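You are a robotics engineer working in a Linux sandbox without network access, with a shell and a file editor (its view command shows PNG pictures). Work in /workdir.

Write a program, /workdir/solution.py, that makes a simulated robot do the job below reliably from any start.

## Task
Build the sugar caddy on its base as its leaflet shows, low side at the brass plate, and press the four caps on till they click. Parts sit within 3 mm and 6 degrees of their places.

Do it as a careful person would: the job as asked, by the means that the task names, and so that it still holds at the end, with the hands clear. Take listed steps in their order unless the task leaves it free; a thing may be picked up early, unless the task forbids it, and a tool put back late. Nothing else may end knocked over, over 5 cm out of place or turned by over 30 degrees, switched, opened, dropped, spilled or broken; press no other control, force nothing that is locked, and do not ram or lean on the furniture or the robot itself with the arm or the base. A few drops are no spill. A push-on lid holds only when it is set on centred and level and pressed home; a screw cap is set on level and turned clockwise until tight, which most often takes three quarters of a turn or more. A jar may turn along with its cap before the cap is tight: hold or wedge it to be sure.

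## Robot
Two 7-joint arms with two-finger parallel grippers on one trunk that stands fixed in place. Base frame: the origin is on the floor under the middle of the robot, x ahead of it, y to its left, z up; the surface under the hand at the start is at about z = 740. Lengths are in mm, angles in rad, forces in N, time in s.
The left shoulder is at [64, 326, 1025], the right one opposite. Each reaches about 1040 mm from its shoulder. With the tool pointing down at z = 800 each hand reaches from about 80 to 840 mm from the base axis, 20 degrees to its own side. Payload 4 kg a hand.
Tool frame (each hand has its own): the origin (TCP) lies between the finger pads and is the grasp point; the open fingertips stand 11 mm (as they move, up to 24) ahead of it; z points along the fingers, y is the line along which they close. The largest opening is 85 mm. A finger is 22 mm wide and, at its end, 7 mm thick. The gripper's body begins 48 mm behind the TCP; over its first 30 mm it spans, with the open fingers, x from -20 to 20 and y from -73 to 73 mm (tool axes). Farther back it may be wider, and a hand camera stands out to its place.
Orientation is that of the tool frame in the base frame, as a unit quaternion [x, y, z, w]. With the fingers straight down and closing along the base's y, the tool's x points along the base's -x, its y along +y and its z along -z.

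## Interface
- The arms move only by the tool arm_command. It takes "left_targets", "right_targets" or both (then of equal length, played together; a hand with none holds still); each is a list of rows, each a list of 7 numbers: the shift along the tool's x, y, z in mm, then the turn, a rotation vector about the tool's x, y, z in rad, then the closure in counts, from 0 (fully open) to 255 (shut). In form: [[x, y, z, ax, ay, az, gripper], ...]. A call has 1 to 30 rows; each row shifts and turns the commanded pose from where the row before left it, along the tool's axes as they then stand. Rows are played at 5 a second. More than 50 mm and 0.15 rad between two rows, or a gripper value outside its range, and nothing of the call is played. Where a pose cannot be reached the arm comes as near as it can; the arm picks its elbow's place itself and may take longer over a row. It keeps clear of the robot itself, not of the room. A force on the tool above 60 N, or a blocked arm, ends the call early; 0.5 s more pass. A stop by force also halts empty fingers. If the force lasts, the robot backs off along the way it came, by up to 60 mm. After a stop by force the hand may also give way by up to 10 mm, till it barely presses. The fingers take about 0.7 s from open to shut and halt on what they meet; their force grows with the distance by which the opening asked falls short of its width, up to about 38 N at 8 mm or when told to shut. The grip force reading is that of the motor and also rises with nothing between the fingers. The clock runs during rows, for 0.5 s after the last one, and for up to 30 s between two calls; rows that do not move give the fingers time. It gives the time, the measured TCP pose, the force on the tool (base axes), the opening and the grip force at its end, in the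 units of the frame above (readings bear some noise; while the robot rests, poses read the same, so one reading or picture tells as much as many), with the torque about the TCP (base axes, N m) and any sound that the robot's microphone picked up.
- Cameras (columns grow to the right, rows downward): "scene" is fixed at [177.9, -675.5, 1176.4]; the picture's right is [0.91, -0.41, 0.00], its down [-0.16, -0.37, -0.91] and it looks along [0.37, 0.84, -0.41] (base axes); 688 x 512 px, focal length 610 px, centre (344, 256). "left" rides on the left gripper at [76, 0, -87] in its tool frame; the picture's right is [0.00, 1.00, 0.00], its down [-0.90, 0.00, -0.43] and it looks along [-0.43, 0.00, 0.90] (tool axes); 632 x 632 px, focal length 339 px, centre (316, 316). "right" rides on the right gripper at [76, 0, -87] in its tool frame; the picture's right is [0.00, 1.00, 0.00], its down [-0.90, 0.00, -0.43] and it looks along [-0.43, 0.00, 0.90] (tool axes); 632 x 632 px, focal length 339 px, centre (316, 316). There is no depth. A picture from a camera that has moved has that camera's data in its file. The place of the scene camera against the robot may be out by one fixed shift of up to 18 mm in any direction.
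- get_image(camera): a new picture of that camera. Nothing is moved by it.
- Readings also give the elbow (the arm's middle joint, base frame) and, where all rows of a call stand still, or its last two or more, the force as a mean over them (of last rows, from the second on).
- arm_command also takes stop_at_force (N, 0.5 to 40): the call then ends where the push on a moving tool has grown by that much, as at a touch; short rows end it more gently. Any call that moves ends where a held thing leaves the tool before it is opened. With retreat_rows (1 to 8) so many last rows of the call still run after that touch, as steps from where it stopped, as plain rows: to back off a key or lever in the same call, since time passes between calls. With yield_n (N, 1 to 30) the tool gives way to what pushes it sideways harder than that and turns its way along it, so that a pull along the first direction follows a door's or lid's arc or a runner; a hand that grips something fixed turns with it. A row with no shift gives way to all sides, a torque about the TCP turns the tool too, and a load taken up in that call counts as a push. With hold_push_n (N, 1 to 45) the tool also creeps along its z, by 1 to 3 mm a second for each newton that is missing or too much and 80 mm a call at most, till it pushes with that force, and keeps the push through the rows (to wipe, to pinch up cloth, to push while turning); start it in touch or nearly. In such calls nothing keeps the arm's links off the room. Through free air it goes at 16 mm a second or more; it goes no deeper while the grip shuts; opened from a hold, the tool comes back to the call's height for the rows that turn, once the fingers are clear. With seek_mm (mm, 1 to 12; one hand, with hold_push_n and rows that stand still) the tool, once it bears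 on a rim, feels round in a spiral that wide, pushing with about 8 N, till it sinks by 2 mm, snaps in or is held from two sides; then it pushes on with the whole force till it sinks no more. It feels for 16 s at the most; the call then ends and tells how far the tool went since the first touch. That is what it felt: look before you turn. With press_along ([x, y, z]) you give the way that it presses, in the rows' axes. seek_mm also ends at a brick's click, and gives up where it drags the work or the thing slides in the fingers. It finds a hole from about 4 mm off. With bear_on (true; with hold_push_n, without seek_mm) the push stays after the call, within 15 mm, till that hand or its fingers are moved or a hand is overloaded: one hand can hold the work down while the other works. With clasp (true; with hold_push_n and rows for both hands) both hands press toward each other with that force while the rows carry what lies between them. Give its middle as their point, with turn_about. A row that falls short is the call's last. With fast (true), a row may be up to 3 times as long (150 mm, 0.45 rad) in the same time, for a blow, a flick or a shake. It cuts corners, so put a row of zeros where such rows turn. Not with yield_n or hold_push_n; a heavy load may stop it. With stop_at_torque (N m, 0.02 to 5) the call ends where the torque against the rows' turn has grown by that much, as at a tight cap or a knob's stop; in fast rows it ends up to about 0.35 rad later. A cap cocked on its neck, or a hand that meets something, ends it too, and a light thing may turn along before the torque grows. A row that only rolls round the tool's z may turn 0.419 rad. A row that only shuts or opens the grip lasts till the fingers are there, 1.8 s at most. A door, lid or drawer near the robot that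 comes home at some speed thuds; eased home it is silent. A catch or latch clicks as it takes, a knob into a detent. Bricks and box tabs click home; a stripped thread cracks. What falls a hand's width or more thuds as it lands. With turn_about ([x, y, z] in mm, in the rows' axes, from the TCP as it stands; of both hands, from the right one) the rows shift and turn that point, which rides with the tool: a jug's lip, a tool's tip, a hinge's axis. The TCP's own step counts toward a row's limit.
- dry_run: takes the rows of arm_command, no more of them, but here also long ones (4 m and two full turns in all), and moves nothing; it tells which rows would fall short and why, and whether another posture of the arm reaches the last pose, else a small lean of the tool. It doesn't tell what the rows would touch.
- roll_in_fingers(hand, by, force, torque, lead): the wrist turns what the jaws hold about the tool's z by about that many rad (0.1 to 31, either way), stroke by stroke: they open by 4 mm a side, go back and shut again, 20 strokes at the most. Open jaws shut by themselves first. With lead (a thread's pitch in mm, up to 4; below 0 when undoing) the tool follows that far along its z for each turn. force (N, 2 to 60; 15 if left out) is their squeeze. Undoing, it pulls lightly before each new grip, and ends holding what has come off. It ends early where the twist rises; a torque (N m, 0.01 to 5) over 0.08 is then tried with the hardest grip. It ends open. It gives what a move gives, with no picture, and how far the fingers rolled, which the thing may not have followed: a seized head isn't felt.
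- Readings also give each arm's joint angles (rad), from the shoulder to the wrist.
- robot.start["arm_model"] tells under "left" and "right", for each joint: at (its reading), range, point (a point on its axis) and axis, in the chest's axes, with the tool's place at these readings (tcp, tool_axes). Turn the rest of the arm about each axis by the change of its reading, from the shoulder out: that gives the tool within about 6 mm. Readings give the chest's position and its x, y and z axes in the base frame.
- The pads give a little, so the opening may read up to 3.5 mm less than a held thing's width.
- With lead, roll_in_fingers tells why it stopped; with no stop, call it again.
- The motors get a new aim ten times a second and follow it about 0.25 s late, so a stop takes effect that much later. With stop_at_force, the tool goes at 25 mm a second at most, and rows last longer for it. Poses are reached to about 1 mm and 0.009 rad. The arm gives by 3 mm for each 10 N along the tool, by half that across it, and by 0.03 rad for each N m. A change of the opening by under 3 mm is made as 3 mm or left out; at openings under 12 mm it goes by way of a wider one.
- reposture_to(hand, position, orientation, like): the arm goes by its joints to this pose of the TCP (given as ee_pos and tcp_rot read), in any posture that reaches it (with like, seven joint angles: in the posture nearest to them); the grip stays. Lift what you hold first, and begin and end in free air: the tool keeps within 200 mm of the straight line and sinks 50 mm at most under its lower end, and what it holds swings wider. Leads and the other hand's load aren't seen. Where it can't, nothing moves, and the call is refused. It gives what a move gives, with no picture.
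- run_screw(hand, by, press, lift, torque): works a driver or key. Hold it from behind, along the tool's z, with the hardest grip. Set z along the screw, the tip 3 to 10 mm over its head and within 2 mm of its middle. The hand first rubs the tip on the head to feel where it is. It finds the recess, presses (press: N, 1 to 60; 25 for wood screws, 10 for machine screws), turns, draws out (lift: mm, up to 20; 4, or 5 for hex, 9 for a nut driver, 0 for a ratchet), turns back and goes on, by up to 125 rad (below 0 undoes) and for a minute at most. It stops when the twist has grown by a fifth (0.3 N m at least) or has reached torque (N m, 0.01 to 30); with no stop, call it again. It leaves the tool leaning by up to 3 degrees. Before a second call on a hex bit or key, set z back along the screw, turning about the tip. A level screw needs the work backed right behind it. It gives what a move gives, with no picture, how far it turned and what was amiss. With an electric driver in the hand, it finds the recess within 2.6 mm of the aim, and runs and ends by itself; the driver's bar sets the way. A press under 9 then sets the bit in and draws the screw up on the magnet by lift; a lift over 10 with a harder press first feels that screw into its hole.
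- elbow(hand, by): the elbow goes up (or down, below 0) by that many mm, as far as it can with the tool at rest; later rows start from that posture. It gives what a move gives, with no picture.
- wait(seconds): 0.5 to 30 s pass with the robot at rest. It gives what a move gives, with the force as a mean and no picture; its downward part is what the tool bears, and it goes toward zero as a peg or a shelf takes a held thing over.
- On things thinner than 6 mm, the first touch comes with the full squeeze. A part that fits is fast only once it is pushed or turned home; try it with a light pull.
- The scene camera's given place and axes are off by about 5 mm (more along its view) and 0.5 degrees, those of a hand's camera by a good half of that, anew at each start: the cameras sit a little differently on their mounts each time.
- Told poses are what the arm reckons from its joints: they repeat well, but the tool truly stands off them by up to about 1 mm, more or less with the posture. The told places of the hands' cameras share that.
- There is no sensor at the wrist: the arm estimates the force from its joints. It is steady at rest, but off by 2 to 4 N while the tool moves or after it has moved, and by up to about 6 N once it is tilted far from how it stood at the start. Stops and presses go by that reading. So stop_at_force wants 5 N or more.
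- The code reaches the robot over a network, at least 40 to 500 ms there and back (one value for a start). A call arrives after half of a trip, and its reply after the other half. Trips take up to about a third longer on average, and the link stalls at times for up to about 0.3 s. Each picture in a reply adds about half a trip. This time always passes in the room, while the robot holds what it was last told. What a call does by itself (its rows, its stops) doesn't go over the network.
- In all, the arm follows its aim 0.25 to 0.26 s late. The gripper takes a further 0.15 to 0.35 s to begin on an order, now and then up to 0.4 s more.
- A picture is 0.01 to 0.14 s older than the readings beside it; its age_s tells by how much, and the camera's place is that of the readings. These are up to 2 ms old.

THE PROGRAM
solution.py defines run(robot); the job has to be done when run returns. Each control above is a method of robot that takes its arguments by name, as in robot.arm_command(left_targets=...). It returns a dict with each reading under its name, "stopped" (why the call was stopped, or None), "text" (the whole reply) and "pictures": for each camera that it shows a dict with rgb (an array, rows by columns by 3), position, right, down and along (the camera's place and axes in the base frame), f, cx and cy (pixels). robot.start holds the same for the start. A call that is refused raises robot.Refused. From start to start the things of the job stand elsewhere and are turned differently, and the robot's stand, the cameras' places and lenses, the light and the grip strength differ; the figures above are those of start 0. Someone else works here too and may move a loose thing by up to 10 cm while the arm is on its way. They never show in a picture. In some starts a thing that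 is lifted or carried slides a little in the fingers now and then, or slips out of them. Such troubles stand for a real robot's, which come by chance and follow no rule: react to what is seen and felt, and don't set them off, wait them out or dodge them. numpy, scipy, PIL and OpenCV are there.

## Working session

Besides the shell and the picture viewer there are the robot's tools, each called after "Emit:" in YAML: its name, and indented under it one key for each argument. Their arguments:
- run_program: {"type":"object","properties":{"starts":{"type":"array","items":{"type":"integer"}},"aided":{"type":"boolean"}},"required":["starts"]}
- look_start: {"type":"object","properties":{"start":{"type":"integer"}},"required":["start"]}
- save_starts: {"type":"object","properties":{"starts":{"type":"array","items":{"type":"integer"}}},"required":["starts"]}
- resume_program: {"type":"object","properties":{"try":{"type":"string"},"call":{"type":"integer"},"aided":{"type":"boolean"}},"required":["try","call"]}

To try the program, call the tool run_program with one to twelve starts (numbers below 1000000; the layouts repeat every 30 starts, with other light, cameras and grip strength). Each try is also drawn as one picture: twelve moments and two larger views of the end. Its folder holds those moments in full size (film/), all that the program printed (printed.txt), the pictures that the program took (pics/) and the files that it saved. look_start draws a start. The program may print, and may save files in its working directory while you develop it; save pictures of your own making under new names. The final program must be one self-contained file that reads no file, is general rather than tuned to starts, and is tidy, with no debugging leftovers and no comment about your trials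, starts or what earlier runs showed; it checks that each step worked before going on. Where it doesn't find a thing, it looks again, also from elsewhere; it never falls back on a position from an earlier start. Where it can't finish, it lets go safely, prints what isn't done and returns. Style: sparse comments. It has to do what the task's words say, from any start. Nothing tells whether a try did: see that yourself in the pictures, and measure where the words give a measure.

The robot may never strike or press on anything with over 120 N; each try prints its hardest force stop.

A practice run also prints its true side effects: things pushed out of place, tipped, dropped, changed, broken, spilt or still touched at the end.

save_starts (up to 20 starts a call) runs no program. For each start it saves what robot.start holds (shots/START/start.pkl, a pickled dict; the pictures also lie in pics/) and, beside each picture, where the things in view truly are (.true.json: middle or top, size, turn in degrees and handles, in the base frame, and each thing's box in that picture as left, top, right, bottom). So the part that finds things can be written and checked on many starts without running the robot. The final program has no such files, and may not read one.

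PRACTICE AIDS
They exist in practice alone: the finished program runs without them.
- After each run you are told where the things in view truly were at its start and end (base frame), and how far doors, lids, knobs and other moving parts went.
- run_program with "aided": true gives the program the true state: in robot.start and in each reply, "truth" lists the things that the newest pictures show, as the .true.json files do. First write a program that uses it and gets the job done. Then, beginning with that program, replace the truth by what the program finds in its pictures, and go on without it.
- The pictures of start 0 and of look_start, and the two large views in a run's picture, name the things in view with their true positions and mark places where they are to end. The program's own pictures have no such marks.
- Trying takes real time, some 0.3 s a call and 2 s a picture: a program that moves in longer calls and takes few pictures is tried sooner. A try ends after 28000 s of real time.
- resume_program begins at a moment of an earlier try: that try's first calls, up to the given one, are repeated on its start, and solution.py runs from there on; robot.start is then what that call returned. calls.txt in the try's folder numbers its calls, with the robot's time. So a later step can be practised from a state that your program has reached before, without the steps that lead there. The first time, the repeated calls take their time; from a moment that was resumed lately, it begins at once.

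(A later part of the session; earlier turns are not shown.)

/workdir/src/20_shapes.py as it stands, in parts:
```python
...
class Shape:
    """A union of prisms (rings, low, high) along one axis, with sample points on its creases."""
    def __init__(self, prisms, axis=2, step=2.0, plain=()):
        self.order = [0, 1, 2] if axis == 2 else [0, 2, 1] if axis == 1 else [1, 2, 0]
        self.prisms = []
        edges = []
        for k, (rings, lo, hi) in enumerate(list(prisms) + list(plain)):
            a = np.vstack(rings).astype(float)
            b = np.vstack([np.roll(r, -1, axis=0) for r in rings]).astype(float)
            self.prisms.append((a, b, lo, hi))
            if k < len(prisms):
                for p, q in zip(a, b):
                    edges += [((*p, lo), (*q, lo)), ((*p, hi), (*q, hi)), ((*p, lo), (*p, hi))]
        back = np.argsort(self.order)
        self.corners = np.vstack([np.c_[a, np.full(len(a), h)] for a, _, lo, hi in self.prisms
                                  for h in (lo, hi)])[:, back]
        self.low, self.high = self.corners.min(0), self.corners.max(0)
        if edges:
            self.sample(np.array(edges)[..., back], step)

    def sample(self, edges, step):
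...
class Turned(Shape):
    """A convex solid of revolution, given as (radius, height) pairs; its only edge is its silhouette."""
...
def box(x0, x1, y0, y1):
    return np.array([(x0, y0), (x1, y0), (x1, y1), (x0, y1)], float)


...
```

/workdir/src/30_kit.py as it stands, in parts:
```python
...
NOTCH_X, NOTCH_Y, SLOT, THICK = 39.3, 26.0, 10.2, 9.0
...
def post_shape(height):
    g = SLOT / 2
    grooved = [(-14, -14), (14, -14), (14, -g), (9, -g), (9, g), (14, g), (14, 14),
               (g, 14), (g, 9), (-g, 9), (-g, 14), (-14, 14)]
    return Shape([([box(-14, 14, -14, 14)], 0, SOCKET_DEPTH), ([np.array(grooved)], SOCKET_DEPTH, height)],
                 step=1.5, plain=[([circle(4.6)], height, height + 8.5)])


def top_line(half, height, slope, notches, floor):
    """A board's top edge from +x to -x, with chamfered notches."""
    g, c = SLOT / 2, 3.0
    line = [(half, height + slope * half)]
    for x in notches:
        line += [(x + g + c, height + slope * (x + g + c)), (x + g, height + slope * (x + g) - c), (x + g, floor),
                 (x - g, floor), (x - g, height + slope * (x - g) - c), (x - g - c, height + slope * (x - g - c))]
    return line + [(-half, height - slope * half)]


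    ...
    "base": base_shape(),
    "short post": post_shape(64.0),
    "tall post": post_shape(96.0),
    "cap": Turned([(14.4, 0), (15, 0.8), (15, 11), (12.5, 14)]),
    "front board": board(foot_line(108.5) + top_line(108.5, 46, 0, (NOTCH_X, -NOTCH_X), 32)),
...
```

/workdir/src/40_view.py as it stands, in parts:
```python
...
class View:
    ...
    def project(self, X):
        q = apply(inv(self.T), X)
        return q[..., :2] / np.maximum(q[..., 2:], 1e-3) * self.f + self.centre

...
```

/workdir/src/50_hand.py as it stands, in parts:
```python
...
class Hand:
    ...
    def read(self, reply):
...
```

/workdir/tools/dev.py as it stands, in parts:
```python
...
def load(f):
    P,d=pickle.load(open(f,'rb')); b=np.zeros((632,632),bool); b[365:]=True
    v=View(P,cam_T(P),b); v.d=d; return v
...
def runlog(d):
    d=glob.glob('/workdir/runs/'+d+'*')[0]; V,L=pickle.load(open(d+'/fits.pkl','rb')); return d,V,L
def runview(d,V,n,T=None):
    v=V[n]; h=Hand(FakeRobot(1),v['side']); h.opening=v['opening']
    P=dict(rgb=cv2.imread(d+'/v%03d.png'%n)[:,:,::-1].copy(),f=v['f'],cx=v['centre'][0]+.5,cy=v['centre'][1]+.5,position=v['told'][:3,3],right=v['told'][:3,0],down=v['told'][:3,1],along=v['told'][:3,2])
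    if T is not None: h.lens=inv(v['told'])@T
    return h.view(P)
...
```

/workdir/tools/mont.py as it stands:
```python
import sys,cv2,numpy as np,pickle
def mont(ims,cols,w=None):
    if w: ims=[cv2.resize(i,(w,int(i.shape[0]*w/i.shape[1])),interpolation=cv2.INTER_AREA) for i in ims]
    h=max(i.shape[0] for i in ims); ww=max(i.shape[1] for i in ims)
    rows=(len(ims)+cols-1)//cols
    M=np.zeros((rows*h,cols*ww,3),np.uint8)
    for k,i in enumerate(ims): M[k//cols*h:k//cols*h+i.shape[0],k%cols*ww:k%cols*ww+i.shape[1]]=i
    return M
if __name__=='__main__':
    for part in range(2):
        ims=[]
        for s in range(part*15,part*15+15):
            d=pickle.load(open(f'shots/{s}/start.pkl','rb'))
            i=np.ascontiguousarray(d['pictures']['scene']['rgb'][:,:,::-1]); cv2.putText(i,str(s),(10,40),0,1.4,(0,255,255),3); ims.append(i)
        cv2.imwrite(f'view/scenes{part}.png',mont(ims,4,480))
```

View /workdir/start0/pics/000_scene.png

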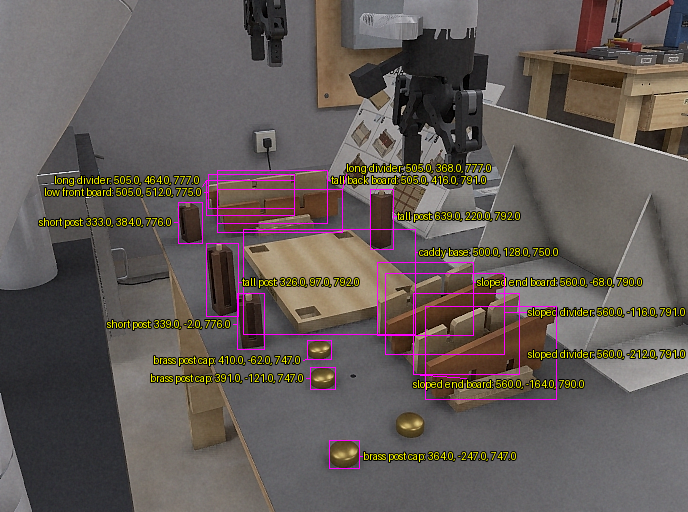

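```bash
cd /workdir; sed -n 151,260p runs/013_start4/log.txt | grep -v ' post [0-9]' | cut -c1-420; cat runs/013_start4/printed.txt | head -30; cat runs/014_start4/printed.txt | cut -c1-250 | head -60; tail -60 runs/014_start4/solution.py
```

```text
p95 ===== sloped divider right 0.84 [510.25 -312.67 751.44] [39.30 0.00 0.00]
p97 gripped sloped divider 8.80 [1.20 0.30 0.60] [-0.01 0.34 -0.17 | 1.4 0.4 6.0]
p98 load 0.92 76 [1.54 0.22 0.69 | -0.0 -3.2 -0.2]
p100 align [-0.37 -0.42 0.29 | -0.9 2.9 0.8] 0.94
p101 align [-0.33 0.52 -0.29 | -1.1 3.0 1.0] 0.94
p102 align [0.93 -0.06 -0.30 | -0.3 2.4 0.9] 0.93
p103 align [-0.57 -0.13 0.04 | -0.8 2.2 1.1] 0.93
p104 align [-0.14 -0.47 0.28 | -0.7 2.5 1.1] 0.93
p105 align [0.16 -0.40 -0.15 | -0.5 2.6 1.2] 0.94
p105 down -1.55 [1.80 0.90 0.70] [-0.02 0.18 0.18] None 
p106 ===== sloped divider right 0.84 [510.11 -216.67 751.46] [-39.30 0.00 0.00]
p108 gripped sloped divider 8.80 [2.70 0.10 0.80] [-0.14 0.48 0.18 | -0.9 -1.6 7.2]
p109 load 0.94 73 [-0.33 0.12 0.03 | -0.1 -1.2 -0.5]
p111 align [0.61 -0.98 0.65 | -5.3 1.8 4.6] 0.93
p112 align [-0.31 1.18 0.34 | -4.3 0.9 -1.1] 0.92
p113 align [-0.19 -0.19 -0.58 | -4.2 1.4 -1.1] 0.92
p113 down -1.22 [1.20 0.30 0.40] [-0.17 0.08 0.20] None 
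p114 ===== cap right 0.10 [455.38 -94.41 740.00] [118.00 78.00 84.00]
p116 gripped cap 30.10 [1.60 -0.10 -0.10] [0.51 -0.26 -0.62 | -2.8 -5.7 0.0]
p117 load 0.96 38 [-1.92 0.03 2.79 | -0.1 6.9 -0.0]
p119 align [0.29 0.04 -0.18 | -1.5 4.3 -1.4] 0.95
p120 align [0.02 -0.27 -0.52 | -1.5 5.8 -1.6] 0.95
p121 align [-0.15 0.28 -0.26 | -1.7 7.2 -1.9] 0.92
p121 down -1.44 [1.30 -0.10 0.40] [-0.12 0.11 0.18] None 1
right_finger_force: 38.7
right_joint angles: [0.515, 0.853, -0.058, 1.117, 0.038, 1.178, -0.492]
right_elbow: [338.0, -179.1, 1302.0]
right joints allow a turn about the tool's z of: [2.967, -4.014]
chest position: [-0.0, 0.1, 1024.8]
chest axes: [[1.0, 0.0, 0.0], [0.0, 1.0, 0.0], [0.0, 0.0, 1.0]]
p121 press -10.86 [-2.00 -4.10 33.70] orce: [-1.41, -2.06, 21.93]
right_wrist_torque: [0.16, 0.35, 0.17]
right_opening: 29.6
right_finger_force: 38.8
right_joint angles: [0.511, 0.866, -0.059, 1.126, 0.037, 1.141, -0.487]
right_elbow: [342.0, -178.0, 1298.2]
right joints allow a turn about the tool's z of: [2.967, -4.014]
chest position: [-0.7, -0.1, 1024.7]
chest axes: [[1.0, 0.0, 0.0007], [0.0, 1.0, 0.0001], [-0.0007, -0.0001, 1.0]]
p122 ===== cap left 0.02 [285.92 -82.88 740.00] [-118.00 -78.00 52.00]
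p124 cpu 31.27
Traceback (most recent call last):
  File "solution.py", line 1232, in run
    _run(robot)
    ~~~~^^^^^^^
  File "solution.py", line 1203, in run
    job.build(name, places, entry)
    ~~~~~~~~~^^^^^^^^^^^^^^^^^^^^^
  File "solution.py", line 1183, in build
    self.pick(plan)
    ~~~~~~~~~^^^^^^
  File "solution.py", line 1107, in pick
    raise Setback(f"the {part.name} is not where it was")
<run_path>.Setback: the cap is not where it was

[576.5, -14.9, 884.2]
d [576.5, -14.8, 881.3] [1.0, 0.8, -0.9] 30.1 {}
d [576.5, -14.8, 879.0] [1.1, 0.4, -0.2] 30.1 {}
d [576.8, -14.7, 877.5] [0.6, 0.6, -0.8] 30.1 {}
d [576.7, -14.6, 876.0] [0.7, 0.6, -0.1] 30.1 {}
d [576.4, -14.8, 873.5] [1.0, 0.2, 0.2] 30.1 {}
d [576.1, -14.7, 871.8] [1.2, 0.5, 0.5] 30.1 {}
d [576.1, -14.6, 870.5] [0.6, 0.7, 2.8] 30.1 {}
d [576.2, -14.4, 870.4] [0.1, 0.3, 5.9] 30.1 {}
d [576.4, -14.1, 870.4] [-0.4, 0.0, 8.4] 30.1 {}
d [576.6, -14.1, 870.3] [0.0, -0.1, 11.9] 30.1 {}
d [577.1, -14.2, 870.2] [-0.5, -0.3, 13.8] 30.1 {}
d [577.9, -13.4, 870.3] [-0.7, -0.6, 16.2] 30.1 {}
d [577.9, -13.4, 870.2] [-0.4, -0.2, 18.1] 30.1 {}
d [578.3, -13.2, 869.2] [-0.7, -1.0, 19.5] 30.1 {}
d [578.4, -13.4, 867.6] [-0.1, -1.2, 19.2] 30.1 {}
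t: 624.3
left_ee_pos: [331.8, 540.6, 1060.8]
left_tcp_rot: [0.956, 0.293, 0.001, -0.002]
left_force: [1.0, -0.5, 0.9]
left_wrist_torque: [-0.09, 0.22, 0.03]
left_opening: 17.9
left_finger_force: 0.1
left_joint angles: [-0.108, 0.087, 0.609, 1.735, -0.047, 1.33
open [578.2, -13.6, 867.5] [1.8, 0.5, 0.8] 44.0 {}
up [576.5, -14.3, 885.7] [1.6, 1.1, 0.1] 44.0 {}
shut [576.4, -14.3, 885.8] [1.3, 0.6, -0.3] 0.0 {}
touch [577.5, -13.7, 883.4] [1.5, 0.0, 0.0] 0.0 {'stopped': "stopped in row 4 (right hand): the force on the tool changed by as much as was asked; the commanded pose now lies on the row's line, as far along as the tool got", 'stopped in row 4 (right 
p [577.1, -13.9, 883.3] [2.1, 0.2, 2.6] 0.0 {}
p [577.0, -13.9, 883.3] [2.1, 0.1, 5.2] 0.0 {}
p [577.2, -13.7, 883.2] [1.9, -0.2, 7.8] 0.0 {}
p [577.7, -13.8, 883.1] [1.1, 0.0, 10.4] 0.0 {}
p [577.9, -13.5, 883.0] [0.3, -0.7, 13.2] 0.0 {}
p [578.1, -13.7, 883.0] [0.3, -0.3, 15.9] 0.0 {}
p [578.3, -13.3, 882.9] [0.0, -1.3, 18.3] 0.0 {}
p [578.3, -13.5, 882.9] [0.0, -0.7, 21.2] 0.0 {}
p [578.1, -13.4, 881.9] [-0.4, -2.7, 22.8] 0.0 {'heard': 'snap'}
up [576.2, -14.4, 913.7] [1.5, 0.7, -0.7] 0.0 {}
import numpy as np
def run(robot):
    def cmd(rows,tag,**k):
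        r=robot.arm_command(right_targets=rows,**k)
        extra={k:v for k,v in r.items() if not k.startswith(('left','right','chest','text','pictures')) and k!='t' and v}
        print(tag,r['right_ee_pos'],r['right_force'],r['right_opening'],extra)
        return r
    print(robot.start['right_ee_pos'])
    cmd([[0,0,3,0,0,0,255]],'d')
    for i in range(14):
        r=cmd([[0,0,2,0,0,0,255]],'d')
        if r['right_force'][2]>30: break
    print(r['text'][:260])
    robot.get_image(camera='right')
    cmd([[0,0,0,0,0,0,125]]*2,'open')
    cmd([[0,0,-8,0,0,0,125]]*4,'up')
    robot.get_image(camera='right')
    cmd([[0,0,0,0,0,0,255]]*2,'shut')
    cmd([[0,0,2.5,0,0,0,255]]*14,'touch',stop_at_force=6)
    for i in range(9):
        r=cmd([[0,0,2,0,0,0,255]],'p')
        if r['right_force'][2]>45: break
    cmd([[0,0,-8,0,0,0,255]]*6,'up')
    robot.get_image(camera='right')
```

View /workdir/runs/013_start4/film.png

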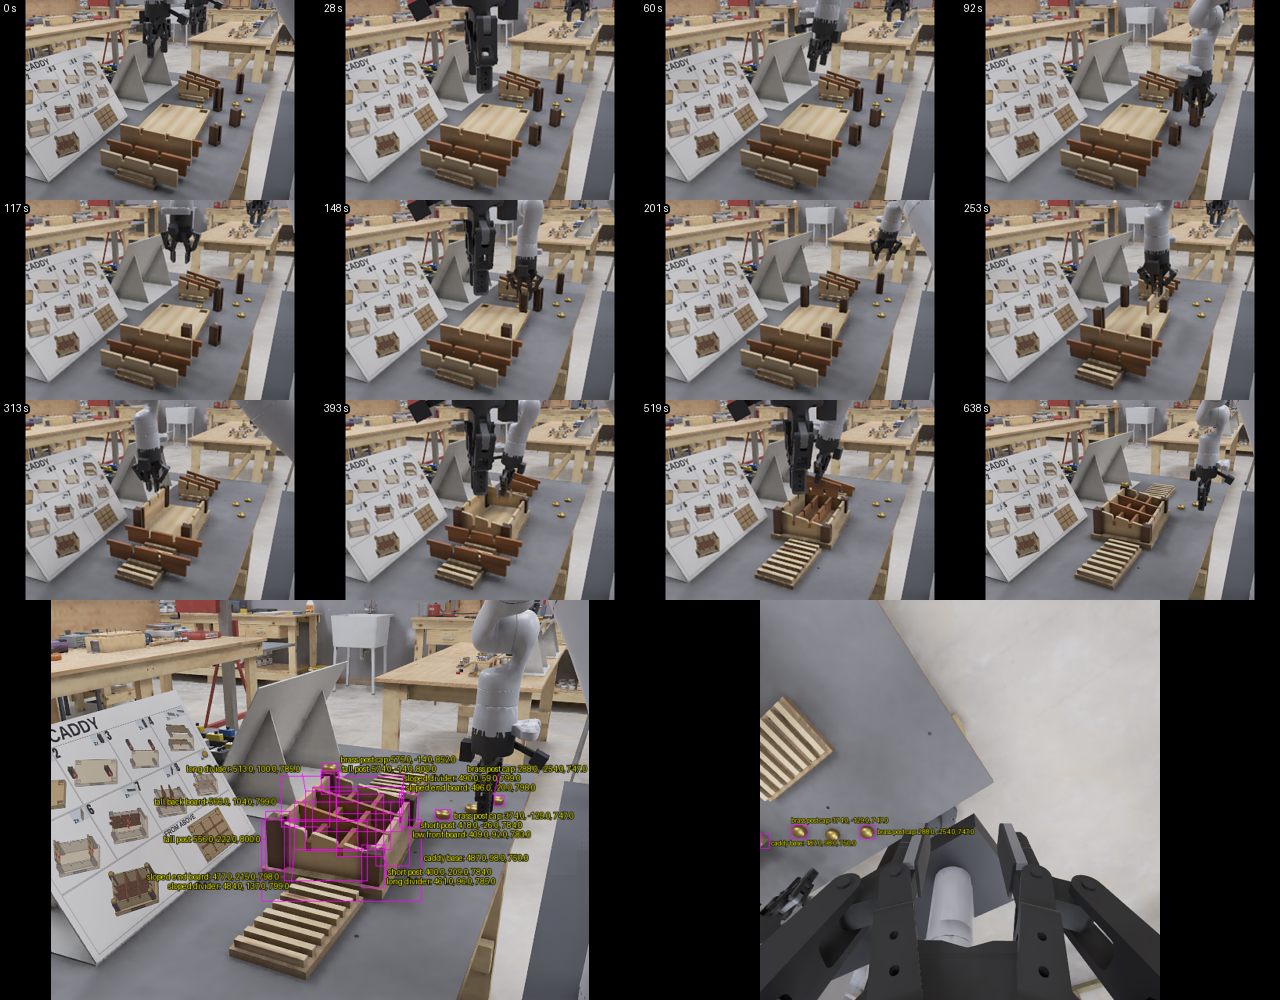

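```bash
cd /workdir; python3 - <<'E'
import json
d=json.load(open('shots/4/pics/000_scene.true.json'))
print({k:v for k,v in d.items() if k!='things'})
for t in d['things'][:20]: print(t)
E
cat /tmp/t11.py; head -5 runs/013_start4/calls.txt | cut -c1-200
```

```text
{'time_s': 0.0}
{'name': 'caddy base', 'centre': [487.0, 98.0, 750.0], 'size': [280.0, 200.0, 20.0], 'yaw': -86.0, 'tilt': 0, 'foot_top_z': [740.0, 760.0], 'box': [288, 264, 473, 358]}
{'name': 'short post', 'centre': [324.0, 159.0, 776.0], 'size': [28.0, 28.0, 72.0], 'yaw': 162.0, 'tilt': 0, 'foot_top_z': [740.0, 812.0], 'box': [468, 314, 503, 376]}
{'name': 'short post', 'centre': [294.0, 4.0, 776.0], 'size': [28.0, 28.0, 72.0], 'yaw': -115.0, 'tilt': 0, 'foot_top_z': [740.0, 812.0], 'box': [520, 272, 553, 327]}
{'name': 'tall post', 'centre': [383.0, -101.0, 792.0], 'size': [28.0, 28.0, 104.0], 'yaw': 75.0, 'tilt': 0, 'foot_top_z': [740.0, 844.0], 'box': [479, 219, 508, 288]}
{'name': 'tall post', 'centre': [344.0, -343.0, 792.0], 'size': [28.0, 28.0, 104.0], 'yaw': 111.0, 'tilt': 0, 'foot_top_z': [740.0, 844.0], 'box': [537, 183, 560, 241]}
{'name': 'low front board', 'centre': [455.0, 412.0, 775.0], 'size': [217.0, 9.0, 46.0], 'yaw': 0.0, 'tilt': 0, 'foot_top_z': [752.0, 798.0], 'box': [190, 381, 391, 481]}
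{'name': 'tall back board', 'centre': [455.0, 316.0, 791.0], 'size': [217.0, 9.0, 78.0], 'yaw': 0.0, 'tilt': 0, 'foot_top_z': [752.0, 830.0], 'box': [241, 316, 427, 425]}
{'name': 'long divider', 'centre': [455.0, 364.0, 777.0], 'size': [245.0, 9.0, 50.0], 'yaw': 0.0, 'tilt': 0, 'foot_top_z': [752.0, 802.0], 'box': [207, 354, 423, 453]}
{'name': 'long divider', 'centre': [455.0, 268.0, 777.0], 'size': [245.0, 9.0, 50.0], 'yaw': 0.0, 'tilt': 0, 'foot_top_z': [752.0, 802.0], 'box': [262, 319, 454, 403]}
{'name': 'sloped end board', 'centre': [510.0, -168.0, 790.0], 'size': [137.0, 9.0, 76.0], 'yaw': 0.0, 'tilt': 0, 'foot_top_z': [752.0, 828.0], 'box': [390, 202, 469, 257]}
{'name': 'sloped end board', 'centre': [510.0, -264.0, 790.0], 'size': [137.0, 9.0, 76.0], 'yaw': 0.0, 'tilt': 0, 'foot_top_z': [752.0, 828.0], 'box': [410, 188, 485, 239]}
{'name': 'sloped divider', 'centre': [510.0, -216.0, 791.0], 'size': [165.0, 9.0, 78.0], 'yaw': 0.0, 'tilt': 0, 'foot_top_z': [752.0, 831.0], 'box': [393, 192, 485, 248]}
{'name': 'sloped divider', 'centre': [510.0, -312.0, 791.0], 'size': [165.0, 9.0, 78.0], 'yaw': 0.0, 'tilt': 0, 'foot_top_z': [752.0, 831.0], 'box': [412, 180, 499, 224]}
{'name': 'brass post cap', 'centre': [286.0, -82.0, 747.0], 'size': [30.0, 30.0, 14.0], 'yaw': 5.0, 'tilt': 0, 'foot_top_z': [740.0, 754.0], 'box': [551, 288, 563, 303]}
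{'name': 'brass post cap', 'centre': [288.0, -254.0, 747.0], 'size': [30.0, 30.0, 14.0], 'yaw': -85.0, 'tilt': 0, 'foot_top_z': [740.0, 754.0], 'box': [560, 250, 579, 263]}
{'name': 'brass post cap', 'centre': [456.0, -94.0, 747.0], 'size': [30.0, 30.0, 14.0], 'yaw': -59.0, 'tilt': 0, 'foot_top_z': [740.0, 754.0], 'box': [435, 267, 455, 279]}
exec(open('tools/dev.py').read())
for n in range(30):
    r=FakeRobot(n); H=[Hand(r,s) for s in('left','right')]; B=true_bodies(n); base=[b for b in B if b.name=='base'][0]
    rx=max(b.T[0,3] for b in B if 'board' in b.name); out=[]; t0=time.time()
    for name,places,_ in STEPS:
        places=list(places); parts=[b for b in B if b.name==name]
        while parts and places:
            P=plans(H,parts,places,base.T,B,rx)
            hard=max(places,key=lambda q:min(p.cost for p in P if norm(p.place[:3,3]-q[:3,3])<1))
            p=[p for p in P if norm(p.place[:3,3]-hard[:3,3])<1][0]
            parts.remove(p.part); places=[q for q in places if q is not hard]; p.part.T=base.T@p.place
            tilt=np.arcsin((inv(shift(yaw=heading_of(p.grasp)))@p.grasp)[0,2])
            out.append('%s%s%+.0f:%.0f'%(name[0].upper()+name.split()[-1][0],p.hand.side[0],-tilt*10,p.cost) if p.cost>1.5 else p.hand.side[0])
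    print(n,base.T[:2,3],rx,' '.join(out),'%.0fs'%(time.time()-t0))
1 1.0 s arm_command
2 1.2 s dry_run
3 7.7 s arm_command
4 7.8 s dry_run
5 14.5 s arm_command
```

```bash
cd /workdir; cp -r src /tmp/src_v1; python3 - <<'E'
import re
def sub(f,a,b):
    s=open(f).read(); assert s.count(a)==1,(f,a,s.count(a)); open(f,'w').write(s.replace(a,b))
sub('src/30_kit.py','Turned([(14.4, 0), (15, 0.8), (15, 11), (12.5, 14)])','Turned([(14, 0), (14.7, 1), (14.7, 9), (13.5, 12), (10, 14)])')
sub('src/30_kit.py','g, c = SLOT / 2, 3.0\n    line = [(half, height','g, c = SLOT / 2, 1.5\n    line = [(half, height')
sub('src/30_kit.py','''    "short post": post_shape(64.0),''','''    "rack": Shape([], plain=[([box(-55, 55, -30, 174)], -12, 12)]),
    "short post": post_shape(64.0),''')
sub('src/20_shapes.py','''        if edges:
            self.sample(np.array(edges)[..., back], step)
''','''        self.points = self.dirs = self.out = np.zeros((0, 3))
        self.convex = np.zeros(0, bool)
        if edges:
            self.sample(np.array(edges)[..., back], step)
''')
E
python3 - <<'E'
exec(open('/workdir/tools/dev.py').read())
d,V,L=runlog('013')
# rack outline on the last pictures where the racks are empty
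ims=[]
for n,p in ((98,(454.33,267.76)),(114,(510.25,-312.67)),(3,(454.33,267.76)),(1,(510.25,-312.67))):
    F=[l for l in L if l['n']==n]; v=runview(d,V,n,F[-1]['T'] if F else None)
    im=np.ascontiguousarray(v.rgb[:,:,::-1])
    for z in (-12,0,12):
        X=np.c_[box(-55,55,-30,174),np.full(4,z)]+(*p,752)
        cv2.polylines(im,[v.project(X).round().astype(np.int32)],True,(0,255,0),1)
    ims.append(im[:420])
cv2.imwrite('/workdir/view/a.png',mont(ims,2))
E
```

```text
(no output)
```

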